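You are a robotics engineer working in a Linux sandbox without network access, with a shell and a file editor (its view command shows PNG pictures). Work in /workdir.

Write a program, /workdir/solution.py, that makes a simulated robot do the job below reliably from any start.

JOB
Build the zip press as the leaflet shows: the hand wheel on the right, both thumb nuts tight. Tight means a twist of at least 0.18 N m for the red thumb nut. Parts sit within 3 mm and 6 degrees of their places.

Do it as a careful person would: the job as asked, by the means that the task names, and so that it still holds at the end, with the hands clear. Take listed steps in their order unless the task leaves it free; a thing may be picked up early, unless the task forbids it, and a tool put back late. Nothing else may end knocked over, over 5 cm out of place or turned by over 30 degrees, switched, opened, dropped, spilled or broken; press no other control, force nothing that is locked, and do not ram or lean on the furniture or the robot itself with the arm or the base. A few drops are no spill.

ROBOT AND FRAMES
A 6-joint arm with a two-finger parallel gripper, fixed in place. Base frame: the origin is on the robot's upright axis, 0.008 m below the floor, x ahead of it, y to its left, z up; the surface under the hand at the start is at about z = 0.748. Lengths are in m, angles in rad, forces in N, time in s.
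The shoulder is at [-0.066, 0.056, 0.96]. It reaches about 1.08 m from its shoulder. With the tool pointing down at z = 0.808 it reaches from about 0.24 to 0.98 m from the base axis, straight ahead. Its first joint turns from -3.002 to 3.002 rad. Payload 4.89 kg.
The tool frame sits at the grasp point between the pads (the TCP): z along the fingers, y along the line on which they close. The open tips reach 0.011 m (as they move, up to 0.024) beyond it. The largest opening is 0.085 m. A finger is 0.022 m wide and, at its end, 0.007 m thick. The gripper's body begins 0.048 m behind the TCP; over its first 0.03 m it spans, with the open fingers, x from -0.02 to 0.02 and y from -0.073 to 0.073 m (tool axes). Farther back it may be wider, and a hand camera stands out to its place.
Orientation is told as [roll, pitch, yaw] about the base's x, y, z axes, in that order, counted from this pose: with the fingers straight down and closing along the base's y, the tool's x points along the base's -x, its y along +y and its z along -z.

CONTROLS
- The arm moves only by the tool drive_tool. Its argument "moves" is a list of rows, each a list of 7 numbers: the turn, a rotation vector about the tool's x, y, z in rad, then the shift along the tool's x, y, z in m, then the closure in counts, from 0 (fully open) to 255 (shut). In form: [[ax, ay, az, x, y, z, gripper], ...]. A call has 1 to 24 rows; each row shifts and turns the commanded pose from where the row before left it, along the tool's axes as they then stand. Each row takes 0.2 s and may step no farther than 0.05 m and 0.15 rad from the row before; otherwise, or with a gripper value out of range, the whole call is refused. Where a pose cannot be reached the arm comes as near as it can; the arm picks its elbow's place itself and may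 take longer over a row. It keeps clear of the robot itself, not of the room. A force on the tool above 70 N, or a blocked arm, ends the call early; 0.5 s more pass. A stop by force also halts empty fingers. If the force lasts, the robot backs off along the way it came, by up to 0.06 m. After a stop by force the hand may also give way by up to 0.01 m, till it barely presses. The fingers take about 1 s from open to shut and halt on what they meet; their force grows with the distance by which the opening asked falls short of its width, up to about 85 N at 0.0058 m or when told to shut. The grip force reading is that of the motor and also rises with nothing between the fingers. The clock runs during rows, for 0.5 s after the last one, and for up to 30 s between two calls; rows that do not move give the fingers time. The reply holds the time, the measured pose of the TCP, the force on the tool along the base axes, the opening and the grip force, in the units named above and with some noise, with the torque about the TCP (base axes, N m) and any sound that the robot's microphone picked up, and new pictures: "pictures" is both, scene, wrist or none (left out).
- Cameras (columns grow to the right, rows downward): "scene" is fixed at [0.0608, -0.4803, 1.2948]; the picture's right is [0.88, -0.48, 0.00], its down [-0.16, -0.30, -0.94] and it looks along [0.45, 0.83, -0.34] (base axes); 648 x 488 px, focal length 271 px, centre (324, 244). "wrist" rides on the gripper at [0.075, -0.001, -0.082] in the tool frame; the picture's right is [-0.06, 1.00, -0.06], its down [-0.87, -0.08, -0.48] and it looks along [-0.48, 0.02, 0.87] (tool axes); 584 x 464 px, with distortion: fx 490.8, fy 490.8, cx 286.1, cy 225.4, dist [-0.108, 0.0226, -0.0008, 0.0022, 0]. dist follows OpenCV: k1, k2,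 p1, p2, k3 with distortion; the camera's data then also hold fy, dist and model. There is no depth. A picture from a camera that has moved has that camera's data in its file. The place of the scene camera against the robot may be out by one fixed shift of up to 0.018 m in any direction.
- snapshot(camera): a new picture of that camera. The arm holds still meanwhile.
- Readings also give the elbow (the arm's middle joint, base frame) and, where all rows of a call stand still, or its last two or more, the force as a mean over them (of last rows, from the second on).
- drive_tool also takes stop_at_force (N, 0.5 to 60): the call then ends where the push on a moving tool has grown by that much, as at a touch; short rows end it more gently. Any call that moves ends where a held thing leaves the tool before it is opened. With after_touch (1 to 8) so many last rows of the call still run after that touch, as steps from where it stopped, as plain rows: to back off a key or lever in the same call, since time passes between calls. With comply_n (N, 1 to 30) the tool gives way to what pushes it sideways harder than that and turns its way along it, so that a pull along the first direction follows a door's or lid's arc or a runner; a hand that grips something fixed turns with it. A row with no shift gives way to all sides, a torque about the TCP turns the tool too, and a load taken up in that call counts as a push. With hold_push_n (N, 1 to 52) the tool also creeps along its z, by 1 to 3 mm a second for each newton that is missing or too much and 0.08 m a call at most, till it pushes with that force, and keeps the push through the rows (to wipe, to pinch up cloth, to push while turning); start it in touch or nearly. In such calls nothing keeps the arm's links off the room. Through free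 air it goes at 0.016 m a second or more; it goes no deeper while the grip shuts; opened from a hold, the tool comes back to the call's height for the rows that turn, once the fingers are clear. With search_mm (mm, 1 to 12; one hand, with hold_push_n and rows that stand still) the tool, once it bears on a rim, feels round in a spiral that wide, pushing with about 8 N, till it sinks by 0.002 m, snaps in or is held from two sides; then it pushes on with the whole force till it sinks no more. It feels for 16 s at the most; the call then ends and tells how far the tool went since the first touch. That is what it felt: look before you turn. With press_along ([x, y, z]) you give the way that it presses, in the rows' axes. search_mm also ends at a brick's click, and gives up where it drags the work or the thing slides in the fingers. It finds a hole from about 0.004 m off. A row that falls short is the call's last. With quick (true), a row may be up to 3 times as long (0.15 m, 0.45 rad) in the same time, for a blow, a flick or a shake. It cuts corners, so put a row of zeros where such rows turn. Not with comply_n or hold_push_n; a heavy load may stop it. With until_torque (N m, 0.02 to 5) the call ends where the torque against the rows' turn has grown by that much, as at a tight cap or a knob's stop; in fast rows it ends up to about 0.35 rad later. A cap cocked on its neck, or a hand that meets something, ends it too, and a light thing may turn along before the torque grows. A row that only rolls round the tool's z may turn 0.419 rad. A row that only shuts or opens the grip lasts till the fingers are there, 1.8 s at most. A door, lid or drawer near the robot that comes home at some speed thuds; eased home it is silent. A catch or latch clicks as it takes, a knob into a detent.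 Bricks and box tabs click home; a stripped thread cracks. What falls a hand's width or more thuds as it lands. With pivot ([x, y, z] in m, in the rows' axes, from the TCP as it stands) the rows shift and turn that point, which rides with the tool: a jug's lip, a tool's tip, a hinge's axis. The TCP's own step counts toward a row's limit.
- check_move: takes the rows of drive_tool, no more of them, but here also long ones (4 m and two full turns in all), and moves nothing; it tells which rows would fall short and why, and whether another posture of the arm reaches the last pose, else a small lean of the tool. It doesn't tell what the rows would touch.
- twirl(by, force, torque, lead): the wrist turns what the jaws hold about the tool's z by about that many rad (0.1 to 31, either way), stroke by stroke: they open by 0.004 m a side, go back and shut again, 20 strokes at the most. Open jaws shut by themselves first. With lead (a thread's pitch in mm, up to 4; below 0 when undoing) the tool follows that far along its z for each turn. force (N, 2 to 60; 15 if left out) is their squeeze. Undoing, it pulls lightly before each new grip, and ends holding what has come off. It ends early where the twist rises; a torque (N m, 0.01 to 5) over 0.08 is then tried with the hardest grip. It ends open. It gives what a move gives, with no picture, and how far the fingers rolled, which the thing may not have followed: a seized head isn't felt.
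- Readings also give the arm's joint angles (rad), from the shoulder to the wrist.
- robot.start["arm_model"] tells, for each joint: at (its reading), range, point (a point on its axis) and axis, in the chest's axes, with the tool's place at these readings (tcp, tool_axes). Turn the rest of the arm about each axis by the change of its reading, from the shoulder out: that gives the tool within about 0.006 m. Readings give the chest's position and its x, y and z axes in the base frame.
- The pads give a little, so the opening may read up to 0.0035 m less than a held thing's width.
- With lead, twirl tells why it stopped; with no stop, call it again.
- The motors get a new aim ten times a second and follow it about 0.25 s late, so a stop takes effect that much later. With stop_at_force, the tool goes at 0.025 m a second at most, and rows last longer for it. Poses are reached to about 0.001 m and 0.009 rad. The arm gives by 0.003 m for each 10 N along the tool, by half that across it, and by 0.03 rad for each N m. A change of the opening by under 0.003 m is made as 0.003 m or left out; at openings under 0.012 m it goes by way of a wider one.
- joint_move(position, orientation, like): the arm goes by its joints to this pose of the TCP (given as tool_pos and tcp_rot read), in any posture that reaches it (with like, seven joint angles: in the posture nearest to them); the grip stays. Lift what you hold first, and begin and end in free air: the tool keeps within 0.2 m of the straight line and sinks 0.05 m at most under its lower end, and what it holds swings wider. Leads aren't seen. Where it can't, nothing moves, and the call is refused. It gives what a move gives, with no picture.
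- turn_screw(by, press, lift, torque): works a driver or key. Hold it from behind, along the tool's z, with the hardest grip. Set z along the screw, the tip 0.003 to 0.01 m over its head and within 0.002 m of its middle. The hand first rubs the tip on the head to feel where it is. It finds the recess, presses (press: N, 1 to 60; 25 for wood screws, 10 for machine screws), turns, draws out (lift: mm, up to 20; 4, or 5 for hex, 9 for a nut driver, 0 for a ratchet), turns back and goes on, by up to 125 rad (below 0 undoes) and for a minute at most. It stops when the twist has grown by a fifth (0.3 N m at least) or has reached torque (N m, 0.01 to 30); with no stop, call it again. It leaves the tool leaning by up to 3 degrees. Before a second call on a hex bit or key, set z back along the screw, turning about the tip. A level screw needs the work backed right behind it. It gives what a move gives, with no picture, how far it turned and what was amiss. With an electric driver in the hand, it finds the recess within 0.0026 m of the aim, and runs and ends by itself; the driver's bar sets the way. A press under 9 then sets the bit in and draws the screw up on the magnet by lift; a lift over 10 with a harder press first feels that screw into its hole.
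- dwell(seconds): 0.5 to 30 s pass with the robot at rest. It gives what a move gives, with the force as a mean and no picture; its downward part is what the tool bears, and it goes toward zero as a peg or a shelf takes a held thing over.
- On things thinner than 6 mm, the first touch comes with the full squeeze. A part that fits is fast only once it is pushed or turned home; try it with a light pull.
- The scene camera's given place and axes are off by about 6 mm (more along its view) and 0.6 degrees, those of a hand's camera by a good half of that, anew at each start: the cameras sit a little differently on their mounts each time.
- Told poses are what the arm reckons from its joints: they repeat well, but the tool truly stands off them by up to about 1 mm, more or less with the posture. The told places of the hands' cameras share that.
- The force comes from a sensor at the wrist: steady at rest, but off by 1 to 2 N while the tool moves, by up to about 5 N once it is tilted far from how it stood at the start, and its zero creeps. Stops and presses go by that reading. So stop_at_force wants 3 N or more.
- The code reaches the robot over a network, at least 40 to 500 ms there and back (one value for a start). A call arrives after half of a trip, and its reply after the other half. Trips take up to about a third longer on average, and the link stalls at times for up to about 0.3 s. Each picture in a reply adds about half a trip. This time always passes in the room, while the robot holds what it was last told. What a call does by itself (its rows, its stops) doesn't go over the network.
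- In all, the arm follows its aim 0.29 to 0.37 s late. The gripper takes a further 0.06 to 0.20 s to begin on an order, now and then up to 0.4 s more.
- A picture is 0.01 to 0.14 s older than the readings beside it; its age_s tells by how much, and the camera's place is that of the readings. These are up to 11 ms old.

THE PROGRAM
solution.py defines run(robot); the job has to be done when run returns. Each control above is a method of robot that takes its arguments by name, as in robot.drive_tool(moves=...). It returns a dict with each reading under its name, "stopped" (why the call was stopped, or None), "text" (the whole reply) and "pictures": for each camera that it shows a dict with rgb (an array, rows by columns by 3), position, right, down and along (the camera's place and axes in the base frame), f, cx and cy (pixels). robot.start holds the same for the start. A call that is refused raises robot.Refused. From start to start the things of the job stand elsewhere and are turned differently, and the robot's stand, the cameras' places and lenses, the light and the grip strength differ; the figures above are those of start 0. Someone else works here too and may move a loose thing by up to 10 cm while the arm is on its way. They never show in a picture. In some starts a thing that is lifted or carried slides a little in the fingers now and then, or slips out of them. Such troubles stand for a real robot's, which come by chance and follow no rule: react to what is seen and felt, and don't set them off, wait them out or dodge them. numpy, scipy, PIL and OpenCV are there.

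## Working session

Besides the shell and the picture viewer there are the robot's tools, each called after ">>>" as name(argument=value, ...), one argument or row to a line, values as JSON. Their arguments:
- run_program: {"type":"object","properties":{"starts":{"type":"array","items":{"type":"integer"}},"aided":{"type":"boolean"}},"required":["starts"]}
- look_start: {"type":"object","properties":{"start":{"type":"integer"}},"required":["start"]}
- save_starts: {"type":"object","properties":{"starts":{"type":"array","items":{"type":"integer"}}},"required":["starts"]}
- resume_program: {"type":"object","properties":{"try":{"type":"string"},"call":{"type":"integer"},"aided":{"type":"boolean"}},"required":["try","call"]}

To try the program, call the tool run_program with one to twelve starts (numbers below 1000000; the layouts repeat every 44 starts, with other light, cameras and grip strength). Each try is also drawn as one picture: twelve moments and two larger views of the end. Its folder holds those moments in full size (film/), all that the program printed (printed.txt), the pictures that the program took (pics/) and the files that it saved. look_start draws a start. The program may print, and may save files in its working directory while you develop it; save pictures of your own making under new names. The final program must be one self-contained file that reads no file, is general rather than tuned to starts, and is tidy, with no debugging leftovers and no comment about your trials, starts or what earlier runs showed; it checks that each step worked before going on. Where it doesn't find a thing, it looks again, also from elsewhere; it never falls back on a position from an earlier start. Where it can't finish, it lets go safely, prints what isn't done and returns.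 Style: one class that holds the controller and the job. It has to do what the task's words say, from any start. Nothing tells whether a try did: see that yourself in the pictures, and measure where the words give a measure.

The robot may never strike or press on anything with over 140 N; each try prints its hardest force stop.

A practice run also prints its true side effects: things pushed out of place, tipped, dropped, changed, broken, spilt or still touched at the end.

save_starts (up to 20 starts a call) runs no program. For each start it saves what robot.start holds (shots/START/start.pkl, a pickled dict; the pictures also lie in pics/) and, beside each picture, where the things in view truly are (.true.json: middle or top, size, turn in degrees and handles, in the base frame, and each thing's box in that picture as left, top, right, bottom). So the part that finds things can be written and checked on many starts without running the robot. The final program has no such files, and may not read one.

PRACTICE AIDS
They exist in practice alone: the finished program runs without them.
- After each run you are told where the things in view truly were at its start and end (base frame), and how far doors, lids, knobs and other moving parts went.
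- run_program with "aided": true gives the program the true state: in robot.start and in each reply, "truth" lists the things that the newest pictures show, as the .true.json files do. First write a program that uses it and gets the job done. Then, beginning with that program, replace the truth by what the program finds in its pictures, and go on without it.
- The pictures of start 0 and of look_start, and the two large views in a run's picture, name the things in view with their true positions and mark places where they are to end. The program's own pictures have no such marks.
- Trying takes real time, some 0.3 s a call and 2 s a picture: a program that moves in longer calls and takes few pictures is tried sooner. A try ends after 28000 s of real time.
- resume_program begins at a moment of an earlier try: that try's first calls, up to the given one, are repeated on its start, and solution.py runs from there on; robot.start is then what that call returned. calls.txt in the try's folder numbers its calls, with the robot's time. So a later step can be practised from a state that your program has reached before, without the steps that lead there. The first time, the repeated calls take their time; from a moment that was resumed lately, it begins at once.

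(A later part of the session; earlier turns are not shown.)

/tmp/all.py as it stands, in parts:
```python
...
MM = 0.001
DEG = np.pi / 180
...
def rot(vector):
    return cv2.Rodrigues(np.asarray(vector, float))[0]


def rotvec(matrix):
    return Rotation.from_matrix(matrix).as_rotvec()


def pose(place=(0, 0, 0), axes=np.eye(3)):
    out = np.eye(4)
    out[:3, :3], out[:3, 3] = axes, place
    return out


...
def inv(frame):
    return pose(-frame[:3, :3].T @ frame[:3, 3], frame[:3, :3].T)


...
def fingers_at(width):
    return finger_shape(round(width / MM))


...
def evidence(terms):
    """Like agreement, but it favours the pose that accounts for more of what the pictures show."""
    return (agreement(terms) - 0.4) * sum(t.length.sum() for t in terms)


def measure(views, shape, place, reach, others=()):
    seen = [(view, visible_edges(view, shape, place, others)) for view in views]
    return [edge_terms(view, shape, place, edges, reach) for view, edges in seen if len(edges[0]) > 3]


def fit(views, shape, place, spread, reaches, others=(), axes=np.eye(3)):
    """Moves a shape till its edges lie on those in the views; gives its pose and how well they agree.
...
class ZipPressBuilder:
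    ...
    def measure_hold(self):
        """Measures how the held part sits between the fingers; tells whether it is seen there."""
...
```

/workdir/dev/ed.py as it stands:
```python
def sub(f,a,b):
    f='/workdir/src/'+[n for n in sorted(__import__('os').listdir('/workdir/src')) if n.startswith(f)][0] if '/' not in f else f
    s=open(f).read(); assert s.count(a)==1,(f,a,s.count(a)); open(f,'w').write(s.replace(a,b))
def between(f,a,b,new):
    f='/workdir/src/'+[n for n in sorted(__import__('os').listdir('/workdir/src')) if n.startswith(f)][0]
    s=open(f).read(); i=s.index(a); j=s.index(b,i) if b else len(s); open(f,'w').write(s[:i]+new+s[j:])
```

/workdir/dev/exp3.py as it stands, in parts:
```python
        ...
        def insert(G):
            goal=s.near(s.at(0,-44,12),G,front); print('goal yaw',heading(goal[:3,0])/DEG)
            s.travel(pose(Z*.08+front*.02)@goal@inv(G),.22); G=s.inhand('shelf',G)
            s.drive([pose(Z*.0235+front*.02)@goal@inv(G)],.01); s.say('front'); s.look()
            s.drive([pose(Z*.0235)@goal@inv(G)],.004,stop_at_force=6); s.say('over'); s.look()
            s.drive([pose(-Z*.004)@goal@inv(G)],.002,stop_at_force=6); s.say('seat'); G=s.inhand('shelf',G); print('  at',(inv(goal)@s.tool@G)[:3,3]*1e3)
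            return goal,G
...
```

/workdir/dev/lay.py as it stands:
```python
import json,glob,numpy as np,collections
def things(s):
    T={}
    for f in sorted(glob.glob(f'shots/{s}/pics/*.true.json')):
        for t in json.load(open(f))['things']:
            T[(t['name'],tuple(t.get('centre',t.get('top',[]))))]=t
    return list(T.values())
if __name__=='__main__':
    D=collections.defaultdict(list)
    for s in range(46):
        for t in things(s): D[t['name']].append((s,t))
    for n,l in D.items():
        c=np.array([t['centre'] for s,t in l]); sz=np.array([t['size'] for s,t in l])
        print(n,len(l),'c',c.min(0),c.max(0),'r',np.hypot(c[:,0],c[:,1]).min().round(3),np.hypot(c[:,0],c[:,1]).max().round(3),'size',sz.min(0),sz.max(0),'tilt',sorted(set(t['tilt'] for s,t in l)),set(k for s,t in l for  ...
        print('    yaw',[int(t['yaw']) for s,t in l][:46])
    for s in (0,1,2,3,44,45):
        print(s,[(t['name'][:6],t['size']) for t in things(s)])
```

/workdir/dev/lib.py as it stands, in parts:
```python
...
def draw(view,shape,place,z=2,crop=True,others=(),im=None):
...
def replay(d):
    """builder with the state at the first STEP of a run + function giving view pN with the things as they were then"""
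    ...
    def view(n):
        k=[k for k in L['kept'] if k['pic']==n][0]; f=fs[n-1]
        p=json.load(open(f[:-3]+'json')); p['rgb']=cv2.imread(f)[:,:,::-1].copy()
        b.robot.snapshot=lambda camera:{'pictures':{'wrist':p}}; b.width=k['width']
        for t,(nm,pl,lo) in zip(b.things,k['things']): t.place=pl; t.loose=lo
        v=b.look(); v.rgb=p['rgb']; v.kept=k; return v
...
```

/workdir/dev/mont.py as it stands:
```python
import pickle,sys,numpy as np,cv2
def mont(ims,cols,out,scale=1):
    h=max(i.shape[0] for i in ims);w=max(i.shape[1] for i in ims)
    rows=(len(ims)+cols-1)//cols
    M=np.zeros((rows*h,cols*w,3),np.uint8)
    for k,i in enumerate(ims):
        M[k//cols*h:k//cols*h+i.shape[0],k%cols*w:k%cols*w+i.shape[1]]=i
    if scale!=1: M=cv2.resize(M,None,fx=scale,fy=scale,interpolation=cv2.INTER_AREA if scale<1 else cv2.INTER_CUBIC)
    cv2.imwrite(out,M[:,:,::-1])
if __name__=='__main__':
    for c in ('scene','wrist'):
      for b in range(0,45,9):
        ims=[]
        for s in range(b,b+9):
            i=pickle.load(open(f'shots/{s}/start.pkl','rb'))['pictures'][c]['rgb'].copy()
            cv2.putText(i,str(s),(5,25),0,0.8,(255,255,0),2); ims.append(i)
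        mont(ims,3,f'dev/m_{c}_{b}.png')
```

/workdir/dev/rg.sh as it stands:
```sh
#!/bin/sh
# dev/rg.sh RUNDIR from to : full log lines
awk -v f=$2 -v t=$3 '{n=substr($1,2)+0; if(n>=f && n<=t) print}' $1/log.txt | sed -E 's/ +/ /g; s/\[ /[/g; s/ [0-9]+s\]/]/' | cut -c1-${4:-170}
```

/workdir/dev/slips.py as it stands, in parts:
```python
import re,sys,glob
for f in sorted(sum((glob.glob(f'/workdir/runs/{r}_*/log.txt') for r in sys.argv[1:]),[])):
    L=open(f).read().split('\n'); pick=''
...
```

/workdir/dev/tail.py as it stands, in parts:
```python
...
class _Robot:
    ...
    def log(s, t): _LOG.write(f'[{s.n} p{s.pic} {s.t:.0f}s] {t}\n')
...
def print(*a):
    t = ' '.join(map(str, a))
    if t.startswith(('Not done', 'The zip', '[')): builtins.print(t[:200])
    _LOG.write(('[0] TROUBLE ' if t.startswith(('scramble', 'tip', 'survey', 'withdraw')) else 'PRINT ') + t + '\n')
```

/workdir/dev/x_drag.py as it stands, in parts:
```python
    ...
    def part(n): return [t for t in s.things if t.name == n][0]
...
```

View /workdir/dev/m.png

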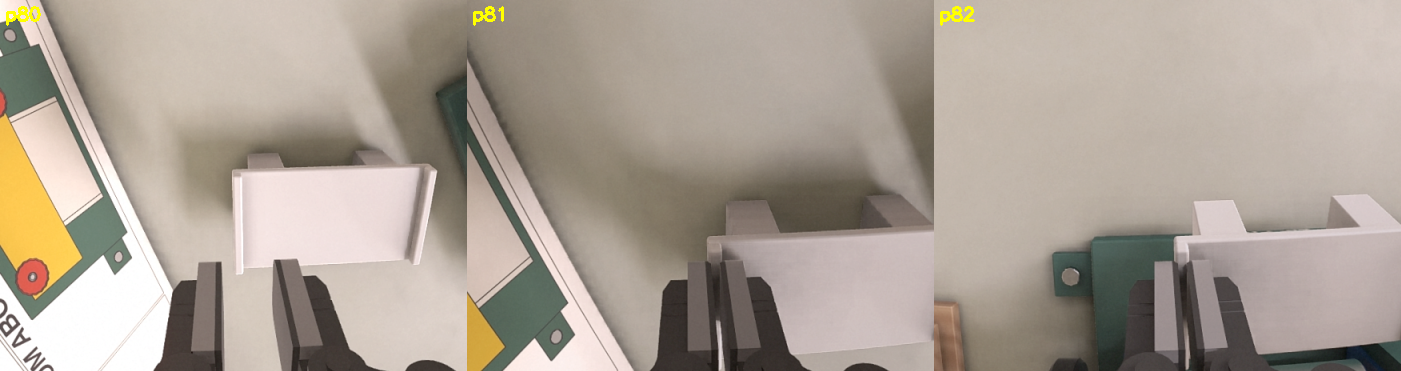

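```bash
cd /workdir; cat > dev/t_hold.py <<'E'
import sys; sys.path.insert(0,'dev')
from lib import *
ims=[]
for arg in sys.argv[1:]:
    d,ps=arg.split(':'); b,view=replay('runs/'+d)
    for p in map(int,ps.split(',')):
        v=view(p); part=[t for t in b.things if t.name==v.kept['held'] and t.place is None][0]; hold=v.kept['hold']
        v.clear=v.inside; res=[]
        screens = [(fingers_at(b.width), v.tool), *b.screens(v.tool[:3, 3])]
        print(d,p,part.name,hold[:3,3]*1e3)
        for x, z, turn in ((0, 0, 0), (0, 4, 0), (4, 0, 0), (-4, 0, 0), (0, 8, 0), (0, 13, 0),
                           (0, 0, 1), (0, 6, -1), (0, 2, 10), (0, 2, -10)):
            guess = v.tool @ pose((x * MM, 0, z * MM), rot(Y * turn * DEG)) @ hold
            spread = [0.003, 0.0005, 0.003, 0.01, 0.1 if turn else 0, 0.01]
            place, match = fit([v], part.shape, guess, spread, (14, 9, 6, 4, 2), screens, v.tool[:3, :3])
            H=inv(v.tool)@place; T=measure([v],part.shape,place,2,screens)
            res.append((match,evidence(T),place)); print('  ',(x,z,turn),f'{match:.2f} ev{evidence(T):.1f} len{sum(t.length.sum() for t in T):.0f}',((H-hold)[:3,3]*1e3).round(1),(rotvec(H[:3,:3]@hold[:3,:3].T)/DEG).round(1))
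        for pl in (v.tool@hold,max(res,key=lambda r:r[0])[2],max(res,key=lambda r:r[1])[2]):
            ims.append(draw(v,part.shape,pl,1.5,False,screens)[300:,300:800].copy())
mont(ims,3,'dev/m.png')
E
python3 dev/t_hold.py 030_start100:81,48 030_start94:64
```

```text
030_start100 81 shelf [-9.691 41.818 61.582]
   (0, 0, 0) 0.67 ev29.8 len110 [ 0.9 -0.7 -0.7] [ 0.1 -0.  -0. ]
   (0, 4, 0) 0.67 ev30.0 len110 [ 0.9 -0.7 -0.7] [ 0.1  0.  -0.1]
   (4, 0, 0) 0.68 ev30.6 len110 [ 0.9 -0.7 -0.8] [ 0.1  0.  -0.1]
   (-4, 0, 0) 0.37 ev-3.6 len110 [-1.6 -0.4  0.1] [ 0.1 -0.  -0.6]
   (0, 8, 0) 0.38 ev-2.5 len113 [ 0.3 -0.3  2.7] [-0.1 -0.  -0.3]
   (0, 13, 0) 0.18 ev-29.2 len132 [-0.1 -0.  11.7] [ 0.2 -0.  -0.6]
   (0, 0, 1) 0.68 ev31.1 len110 [ 1.  -0.7 -0.7] [ 0.   0.1 -0. ]
   (0, 6, -1) 0.68 ev30.7 len110 [ 0.9 -0.7 -0.6] [-0.   0.1 -0.1]
   (0, 2, 10) 0.26 ev-17.9 len125 [12.1 -0.5  0.2] [-0.2 11.7 -0.3]
   (0, 2, -10) 0.72 ev26.6 len83 [-14.9  -0.2  -3.1] [ -0.3 -18.7  -0.2]
030_start100 48 block [-0.646 -0.267 38.597]
   (0, 0, 0) 0.23 ev-26.9 len159 [ 0.6  0.4 -0.2] [-0.2 -0.   0.6]
   (0, 4, 0) 0.27 ev-20.7 len158 [0.5 0.5 3.7] [-0.1 -0.   0.4]
   (4, 0, 0) 0.30 ev-15.3 len159 [ 3.7  0.6 -0.1] [-0.2 -0.   0.3]
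   (-4, 0, 0) 0.13 ev-42.1 len157 [-5.8  0.3  1.7] [-0.4  0.   0.4]
   (0, 8, 0) 0.23 ev-26.6 len160 [-1.6  0.5 10.6] [-0.2  0.   0.3]
   (0, 13, 0) 0.24 ev-24.8 len160 [ 1.9  0.6 10.9] [-0.3 -0.   0.4]
   (0, 0, 1) 0.24 ev-25.9 len159 [ 1.6  0.5 -1.2] [-0.3  1.   0.6]
   (0, 6, -1) 0.26 ev-21.7 len159 [-1.5  0.5  6.7] [-0.3  0.6  0.3]
   (0, 2, 10) 0.39 ev-1.6 len158 [9.6 0.7 1.6] [-0.2 13.4  0.4]
   (0, 2, -10) 0.17 ev-36.1 len154 [-7.1  0.3  0.1] [ -0.3 -10.8   0.5]
030_start94 64 nut [-0.058  0.301 28.175]
   (0, 0, 0) 0.32 ev-7.8 len103 [-1.1 -0.1  2.4] [ 0. -0.  0.]
   (0, 4, 0) 0.29 ev-11.6 len103 [-1.6 -0.1  3.3] [-0.1  0.   0. ]
   (4, 0, 0) 0.26 ev-13.8 len101 [ 7.1  0.1 -4.2] [0. 0. 0.]
   (-4, 0, 0) 0.15 ev-25.1 len99 [-2.6  0.2 -1.9] [ 0.1 -0.  -0. ]
   (0, 8, 0) 0.21 ev-19.8 len102 [2.8 0.2 4.7] [ 0.2 -0.   0. ]
   (0, 13, 0) 0.19 ev-21.5 len103 [1.5 0.4 9.7] [ 0.1  0.  -0. ]
   (0, 0, 1) 0.69 ev29.1 len99 [ 3.5  0.  -0.2] [ 0.3 13.7 -0. ]
   (0, 6, -1) 0.28 ev-13.2 len114 [-2.4  0.1  2.7] [  0.2 -18.7   0.2]
   (0, 2, 10) 0.32 ev-8.3 len98 [ 3.6  0.3 -0.4] [0.1 4.1 0. ]
   (0, 2, -10) 0.68 ev27.4 len98 [3.1 0.  0.1] [ 0.3 13.3  0. ]
```

View /workdir/dev/m.png

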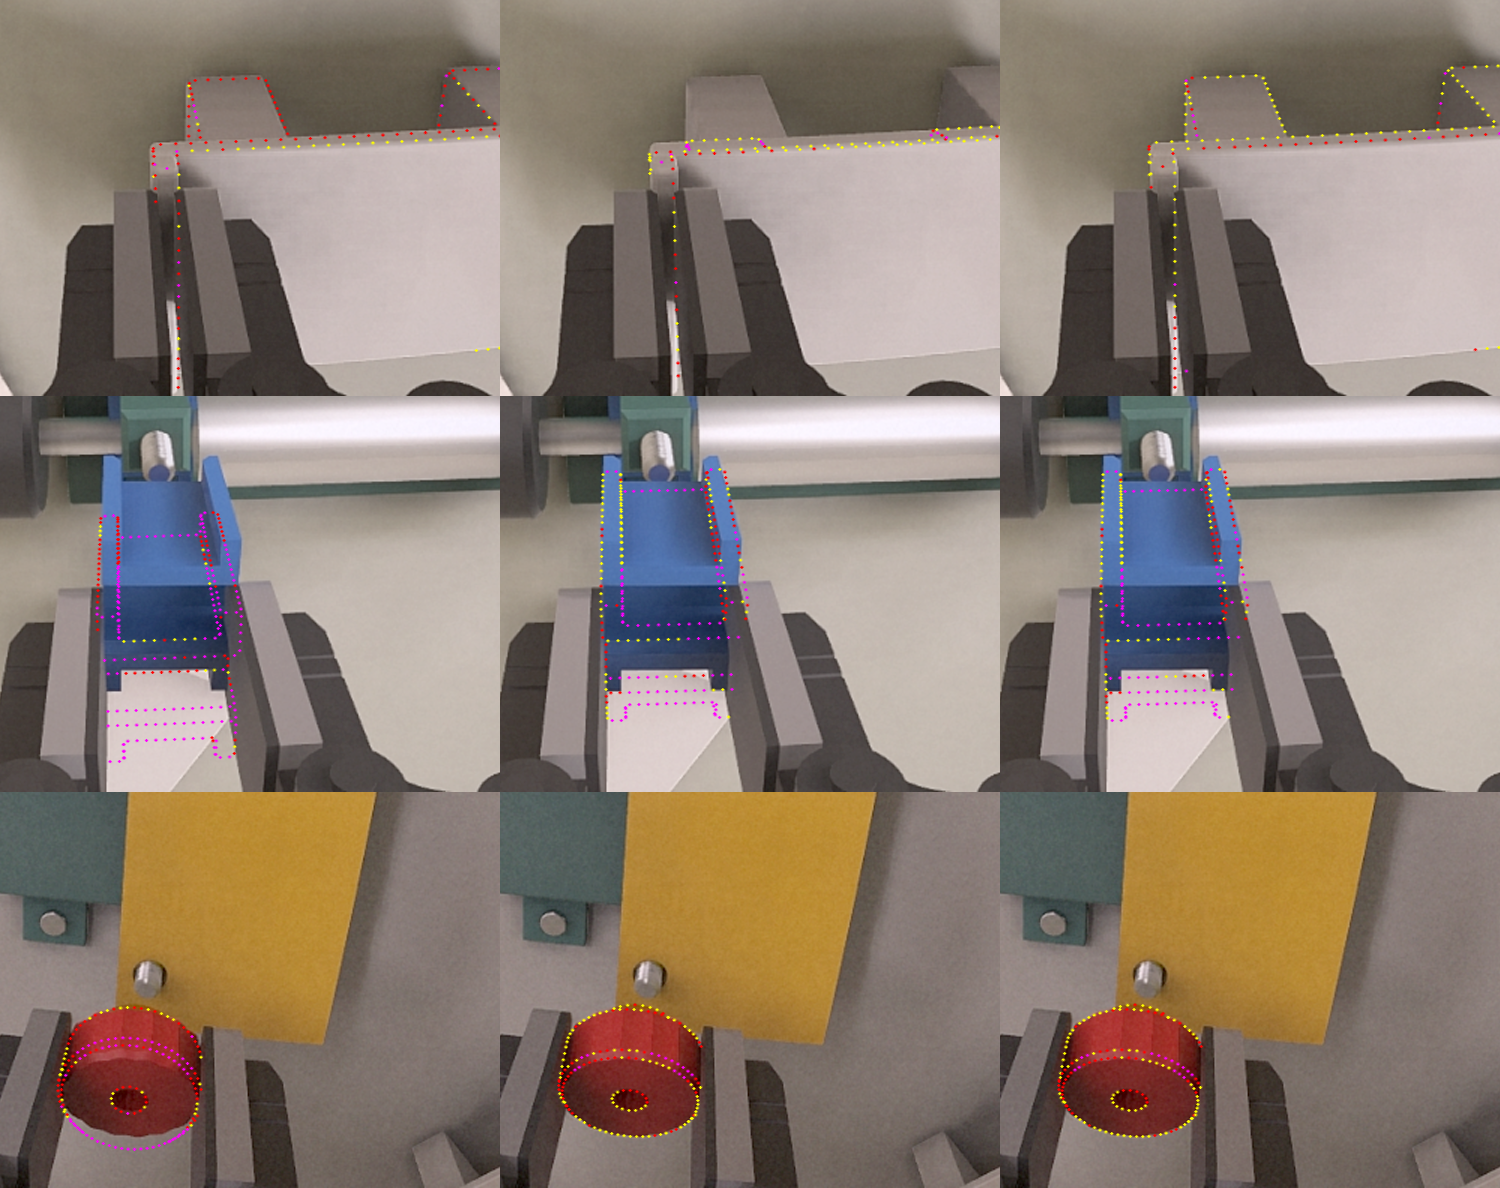

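```bash
cd /workdir && dev/rg.sh runs/030_start94 192 212 190; python3 - <<'E'
import sys; sys.path.insert(0,'dev')
from ed import *
between('h_job','''        for x, z, turn in ((0, 0, 0), (0, 4, 0)''','''        if match > 0.35:
            self.hold''','''        for x, z, turn in (*product(range(-12, 13, 4), (0, 4, 8, 12), (0,)), *product((0,), (0, 6), (-10, 1, 10))):
            guess = view.tool @ pose((x * MM, 0, z * MM), rot(Y * turn * DEG)) @ self.hold
            spread = [0.003, 0.0005, 0.003, 0.01, 0.1 if turn else 0, 0.01]
            place, match = fit([view], part.shape, guess, spread, (14, 9, 6, 4, 2), screens, view.tool[:3, :3])
            results.append((place, match, evidence(measure([view], part.shape, place, 2, screens)) - 4 * bool(turn)))
        place, match, _ = max(results, key=lambda result: result[2])
''')
E
cat dev/ed.py; grep -n "def measure_hold" -A17 src/h_job.py
```

```text
[192 p61] drive1 [] [-270.8 127.3 27.7] F[0.4 0.8 0.8] w24.5 g21 
[193 p62] hold 0.72 w-0.7 at [-0.1 0.3 28.2] d[-0.1 0.3 0.3] [0.1 0. 0. ]
[194 p62] drive2 [20] [-270.8 127.4 35.3] F[0.3 1. -0.1] w24.5 g22 
[197 p63] hold 0.72 w-0.7 at [-0.1 0.3 28.2] d[0. -0. -0.1] [0. 0. 0.]
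[198 p63] drive1 [] [58.3 -16.5 141.7] F[0.5 0.8 0.3] w24.5 g22 
[199 p63] drive3 [6] [57.4 -16.9 127.2] F[0.6 0.8 0.4] w24.5 g21 
[200 p63] drive10 [6] [57.5 -16.6 124.3] F[0.6 1.3 0.6] w24.8 g22 ['stopped in row 6']
[202 p64] hold 0.69 w-0.4 at [3.4 0.4 27.9] d[3.5 0. -0.2] [0.3 13.7 -0. ]
[202 p64] TROUBLE the thumb nut has shifted too far in the fingers
[203 p64] drive4 [20] [58.3 -17.3 159.9] F[0.3 0.3 -0.3] w24.8 g23 
[205 p64] drive24 [5] [138.2 -168.3 27.7] F[-0.8 1.2 1.8] w24.8 g22 ['stopped in row 23']
[206 p64] drive1 [] [138.2 -168.3 27.7] F[-0.7 1.2 1.2] w36.7 g0 
[207 p64] STEP right thumb nut
[209 p65] match nut 0.77 v1 g10 [140.2 -166.1 0. ] yaw51 tip0
[209 p65] PICK nut [140.2 -166.1 0. ] yaw51 tip0 tilt0 w25/37 cost0.2 -> final [58.3 -16.9 89.3] yaw0 tip0
[211 p66] match nut 0.73 v1 g1 [140. -165.9 0. ] yaw51 tip0 moved [-0.2 0.3 0. ]
[212 p66] drive12 [6] [140.2 -166. 28.4] F[-0.3 1. 1.2] w37.5 g0 
def sub(f,a,b):
    f='/workdir/src/'+[n for n in sorted(__import__('os').listdir('/workdir/src')) if n.startswith(f)][0] if '/' not in f else f
    s=open(f).read(); assert s.count(a)==1,(f,a,s.count(a)); open(f,'w').write(s.replace(a,b))
def between(f,a,b,new):
    f='/workdir/src/'+[n for n in sorted(__import__('os').listdir('/workdir/src')) if n.startswith(f)][0]
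    s=open(f).read(); i=s.index(a); j=s.index(b,i) if b else len(s); open(f,'w').write(s[:i]+new+s[j:])
121:    def measure_hold(self):
122-        """Measures how the held part sits between the fingers; tells whether it is seen there."""
123-        part, view = self.held, self.look()
124-        view.clear, results = view.inside, []
125-        screens = [(fingers_at(self.width), view.tool), *self.screens(view.tool[:3, 3])]
126-        for x, z, turn in (*product(range(-12, 13, 4), (0, 4, 8, 12), (0,)), *product((0,), (0, 6), (-10, 1, 10))):
127-            guess = view.tool @ pose((x * MM, 0, z * MM), rot(Y * turn * DEG)) @ self.hold
128-            spread = [0.003, 0.0005, 0.003, 0.01, 0.1 if turn else 0, 0.01]
129-            place, match = fit([view], part.shape, guess, spread, (14, 9, 6, 4, 2), screens, view.tool[:3, :3])
130-            results.append((place, match, evidence(measure([view], part.shape, place, 2, screens)) - 4 * bool(turn)))
131-        place, match, _ = max(results, key=lambda result: result[2])
132-        if match > 0.35:
133-            self.hold = inv(view.tool) @ place
134-        return match > 0.35
135-
136-    def grip(self, part, grasp):
137-        """Brings the hand to a part, with a last look on the way, and shuts it."""
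138-        self.closure = closure_for(grasp.opening)
```

```bash
cd /workdir && cat > dev/t_hold2.py <<'E'
import sys,re,time; sys.path.insert(0,'dev')
from lib import *
n=0;t0=time.process_time()
for d in sys.argv[1:]:
    b,view=replay(d)
    for l in open(d+'/log.txt'):
        m=re.search(r' p(\d+) .*hold ([\d.]+) w\S+ at \[.*?\] d\[(.*?)\] \[(.*?)\]',l)
        if not m: continue
        v=view(int(m[1])); b.held=[t for t in b.things if t.name==v.kept['held'] and t.place is None][0]; G=b.hold=v.kept['hold']
        ok=b.measure_hold(); n+=1
        dd=(b.hold-G)[:3,3]*1e3; a=rotvec(b.hold[:3,:3]@G[:3,:3].T)/DEG
        d0=np.array(m[3].split(),float); a0=np.array(m[4].split(),float)
        if not ok or np.abs(dd-d0).max()>0.9 or np.abs(a-a0).max()>1.5: print(d[5:],m[1],b.held.name,ok,'old',m[2],d0,a0,'new',dd.round(1),a.round(1),flush=True)
print(n,(time.process_time()-t0)/n)
E
(timeout 560 python3 dev/t_hold2.py runs/030_* runs/018_start66 > /tmp/h1.txt &  timeout 560 python3 dev/t_hold2.py runs/027_* runs/025_start7[18] > /tmp/h2.txt; wait); cat /tmp/h1.txt /tmp/h2.txt
```

```text
030_start100 48 block True old 0.39 [9.6 0.7 1.6] [-0.2 13.4  0.4] new [7.8 0.4 7.1] [-0.1  0.   1.6]
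030_start100 81 shelf True old 0.72 [-14.9  -0.2  -3.1] [ -0.3 -18.7  -0.2] new [ 0.9 -0.7 -0.8] [ 0.1  0.  -0.1]
030_start100 82 shelf True old 0.82 [-8.8  0.1 -2.4] [  0.1 -12.9  -0.1] new [15.9 -0.7  2.5] [ 0.4 19.   0.1]
030_start99 64 bridge True old 0.74 [ 0.2  0.1 -1.5] [ 0.1 -0.   0.2] new [12.   0.2 -1.5] [ 0.1 -0.   0.2]
018_start66 59 block True old 0.60 [ 4.   0.4 -3.3] [ 0.2  2.2 -0.1] new [ 3.4  0.4 -3.4] [ 0.2  0.  -0.1]
281 0.9527854679466192
025_start78 88 nut True old 0.56 [-1.1  0.   1.8] [-0.  0. -0.] new [-0.1 -0.   0.6] [-0.1  1.1  0. ]
316 0.9500570917721518
```

```bash
cd /workdir && python3 - <<'E'
import sys; sys.path.insert(0,'dev')
from ed import *
sub('dev/t_hold.py','''((0, 0, 0), (0, 4, 0), (4, 0, 0), (-4, 0, 0), (0, 8, 0), (0, 13, 0),
                           (0, 0, 1), (0, 6, -1), (0, 2, 10), (0, 2, -10))''','(*product(range(-12, 13, 4), (0, 4, 8, 12), (0,)), *product((0,), (0, 6), (-10, 1, 10)))')
sub('dev/t_hold.py',"place)); print(","place))\n            if match>.42: print(")
sub('dev/t_hold.py',"[300:,300:800]","[150:,300:800]")
E
python3 dev/t_hold.py 030_start99:64 018_start66:59 025_start78:87
```

```text
030_start99 64 bridge [17.174  0.    27.761]
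   (-12, 0, 0) 0.50 ev11.7 len113 [-10.9   0.1  -1.5] [0.  0.  0.2]
   (-12, 4, 0) 0.50 ev11.7 len113 [-10.9   0.1  -1.5] [ 0.1 -0.   0.1]
   (-12, 8, 0) 0.50 ev11.7 len113 [-10.9   0.1  -1.5] [0.1 0.  0.1]
   (-12, 12, 0) 0.50 ev11.7 len113 [-10.9   0.1  -1.5] [ 0.1 -0.   0.1]
   (-8, 0, 0) 0.51 ev12.3 len115 [-8.8  0.1 -1.5] [0.  0.  0.2]
   (-8, 4, 0) 0.68 ev24.5 len88 [-5.8  0.1 -1.5] [0.1 0.  0.2]
   (-8, 8, 0) 0.68 ev24.5 len88 [-5.8  0.1 -1.5] [ 0.1 -0.   0.2]
   (-8, 12, 0) 0.68 ev24.9 len88 [-5.6  0.1 -1.5] [ 0.1 -0.   0.2]
   (-4, 0, 0) 0.71 ev26.5 len87 [-4.7  0.1 -1.5] [ 0.  -0.   0.2]
   (-4, 4, 0) 0.70 ev25.6 len87 [-4.6  0.1 -1.5] [0.1 0.  0.2]
   (-4, 8, 0) 0.69 ev25.7 len88 [-1.   0.1 -1.5] [ 0.1 -0.   0.2]
   (0, 0, 0) 0.74 ev29.7 len87 [ 0.2  0.1 -1.5] [ 0.1 -0.   0.2]
   (0, 4, 0) 0.74 ev29.9 len87 [ 0.6  0.2 -1.5] [-0.   0.   0.2]
   (0, 8, 0) 0.72 ev28.3 len87 [ 0.7  0.2 -1.5] [-0.   0.   0.2]
   (0, 12, 0) 0.74 ev29.7 len87 [ 0.9  0.1 -1.5] [ 0.1 -0.   0.2]
   (4, 0, 0) 0.70 ev26.5 len88 [ 4.   0.2 -1.5] [0.1 0.  0.2]
   (4, 4, 0) 0.70 ev26.8 len88 [ 4.1  0.2 -1.5] [ 0.1 -0.   0.2]
   (4, 8, 0) 0.71 ev26.3 len84 [ 5.8  0.2 -1.5] [ 0.1 -0.   0.2]
   (4, 12, 0) 0.75 ev28.7 len82 [ 7.7  0.2 -1.5] [0.1 0.  0.2]
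   (8, 0, 0) 0.74 ev27.9 len81 [ 7.4  0.2 -1.5] [0.1 0.  0.2]
   (8, 4, 0) 0.75 ev28.0 len81 [ 7.3  0.2 -1.5] [0.1 0.  0.2]
   (8, 8, 0) 0.75 ev28.1 len81 [ 7.3  0.2 -1.5] [ 0.1 -0.   0.2]
   (12, 0, 0) 0.81 ev30.5 len74 [12.   0.2 -1.5] [0.1 0.  0.2]
   (12, 4, 0) 0.81 ev30.5 len74 [12.   0.2 -1.5] [ 0.1 -0.   0.2]
   (12, 8, 0) 0.81 ev30.5 len74 [12.   0.2 -1.5] [ 0.1 -0.   0.2]
   (0, 0, -10) 0.70 ev26.5 len88 [-0.5  0.2 -1.6] [-0.  -0.1  0.1]
   (0, 0, 1) 0.74 ev29.7 len87 [ 0.2  0.1 -1.5] [0.1 0.  0.2]
   (0, 0, 10) 0.74 ev29.9 len87 [ 0.3  0.1 -1.5] [0.  0.  0.2]
   (0, 6, -10) 0.43 ev2.9 len88 [-4.4 -0.4  0.2] [-0.2 -4.8 -1.4]
   (0, 6, 1) 0.73 ev28.8 len87 [ 0.6  0.1 -1.5] [0.  0.  0.2]
   (0, 6, 10) 0.74 ev29.9 len87 [ 0.3  0.1 -1.5] [0.1 0.1 0.2]
018_start66 59 block [-0.018  0.    39.047]
   (-8, 8, 0) 0.43 ev2.4 len85 [ 0.9  0.4 -0.9] [ 0.1 -0.   0.6]
   (-8, 12, 0) 0.57 ev11.2 len65 [-1.2 -0.3  1.4] [0.1 0.  0. ]
   (-4, 0, 0) 0.43 ev2.7 len98 [ 2.5  0.4 -6.1] [ 0.2 -0.  -0.1]
   (-4, 4, 0) 0.52 ev10.1 len87 [ 2.6  0.3 -2.6] [ 0.2 -0.  -0.1]
   (0, 0, 0) 0.55 ev12.9 len89 [ 3.4  0.4 -3.4] [ 0.2  0.  -0.1]
   (0, 8, 0) 0.43 ev2.5 len87 [4.8 0.6 3.2] [0.2 0.  0.1]
   (0, 12, 0) 0.43 ev2.3 len71 [2.9 0.4 9.5] [-0.1 -0.   0.2]
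   (4, 4, 0) 0.44 ev3.6 len87 [5.3 0.6 2.7] [ 0.2 -0.   0. ]
   (8, 0, 0) 0.44 ev3.1 len87 [5.7 0.6 2.3] [ 0.2 -0.   0. ]
   (8, 12, 0) 0.42 ev1.5 len61 [ 5.1  0.6 14.8] [ 0.3 -0.  -0.3]
   (0, 0, 1) 0.58 ev16.3 len93 [ 4.6  0.5 -3.7] [ 0.1  2.6 -0.1]
   (0, 6, 1) 0.45 ev4.6 len86 [4.4 0.6 2.9] [ 0.2 -1.8  0. ]
   (0, 6, 10) 0.43 ev2.7 len87 [5.8 0.6 2.7] [0.2 1.2 0. ]
025_start78 87 nut [-7.205  0.    31.354]
   (-12, 12, 0) 0.58 ev18.2 len104 [-2.3 -0.3  5.1] [-0.1  0.  -0.1]
   (-8, 8, 0) 0.62 ev22.4 len102 [-1.5 -0.3  4.3] [-0.1  0.  -0.1]
   (-8, 12, 0) 0.61 ev21.4 len102 [-1.7 -0.4  4.6] [-0.1  0.  -0.1]
   (-4, 4, 0) 0.61 ev21.2 len102 [-1.3 -0.3  3.9] [-0.1  0.  -0.1]
   (-4, 8, 0) 0.62 ev22.6 len102 [-1.5 -0.3  4.2] [-0.1 -0.  -0.1]
   (-4, 12, 0) 0.61 ev21.6 len102 [-1.6 -0.3  4.4] [-0.1  0.  -0.1]
   (0, 0, 0) 0.60 ev20.3 len101 [-1.  -0.3  3.6] [-0.1 -0.  -0.1]
   (0, 4, 0) 0.60 ev20.7 len101 [-1.2 -0.3  3.8] [-0.1 -0.  -0.1]
   (0, 8, 0) 0.61 ev21.6 len102 [-1.3 -0.3  4.1] [-0.1 -0.  -0.1]
   (4, 0, 0) 0.60 ev20.0 len101 [-0.9 -0.3  3.4] [-0.1 -0.  -0.1]
   (0, 0, 1) 0.62 ev21.6 len98 [-0.6 -0.3  3.8] [-0.   2.6 -0.1]
   (0, 0, 10) 0.62 ev20.1 len92 [ 0.6 -0.3  5. ] [-0.1 10.  -0.1]
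   (0, 6, -10) 0.64 ev23.6 len100 [-1.  -0.4  4.2] [-0.1  1.8 -0. ]
   (0, 6, 1) 0.63 ev20.8 len91 [-0.6 -0.3  4.5] [-0.1  4.  -0.1]
```

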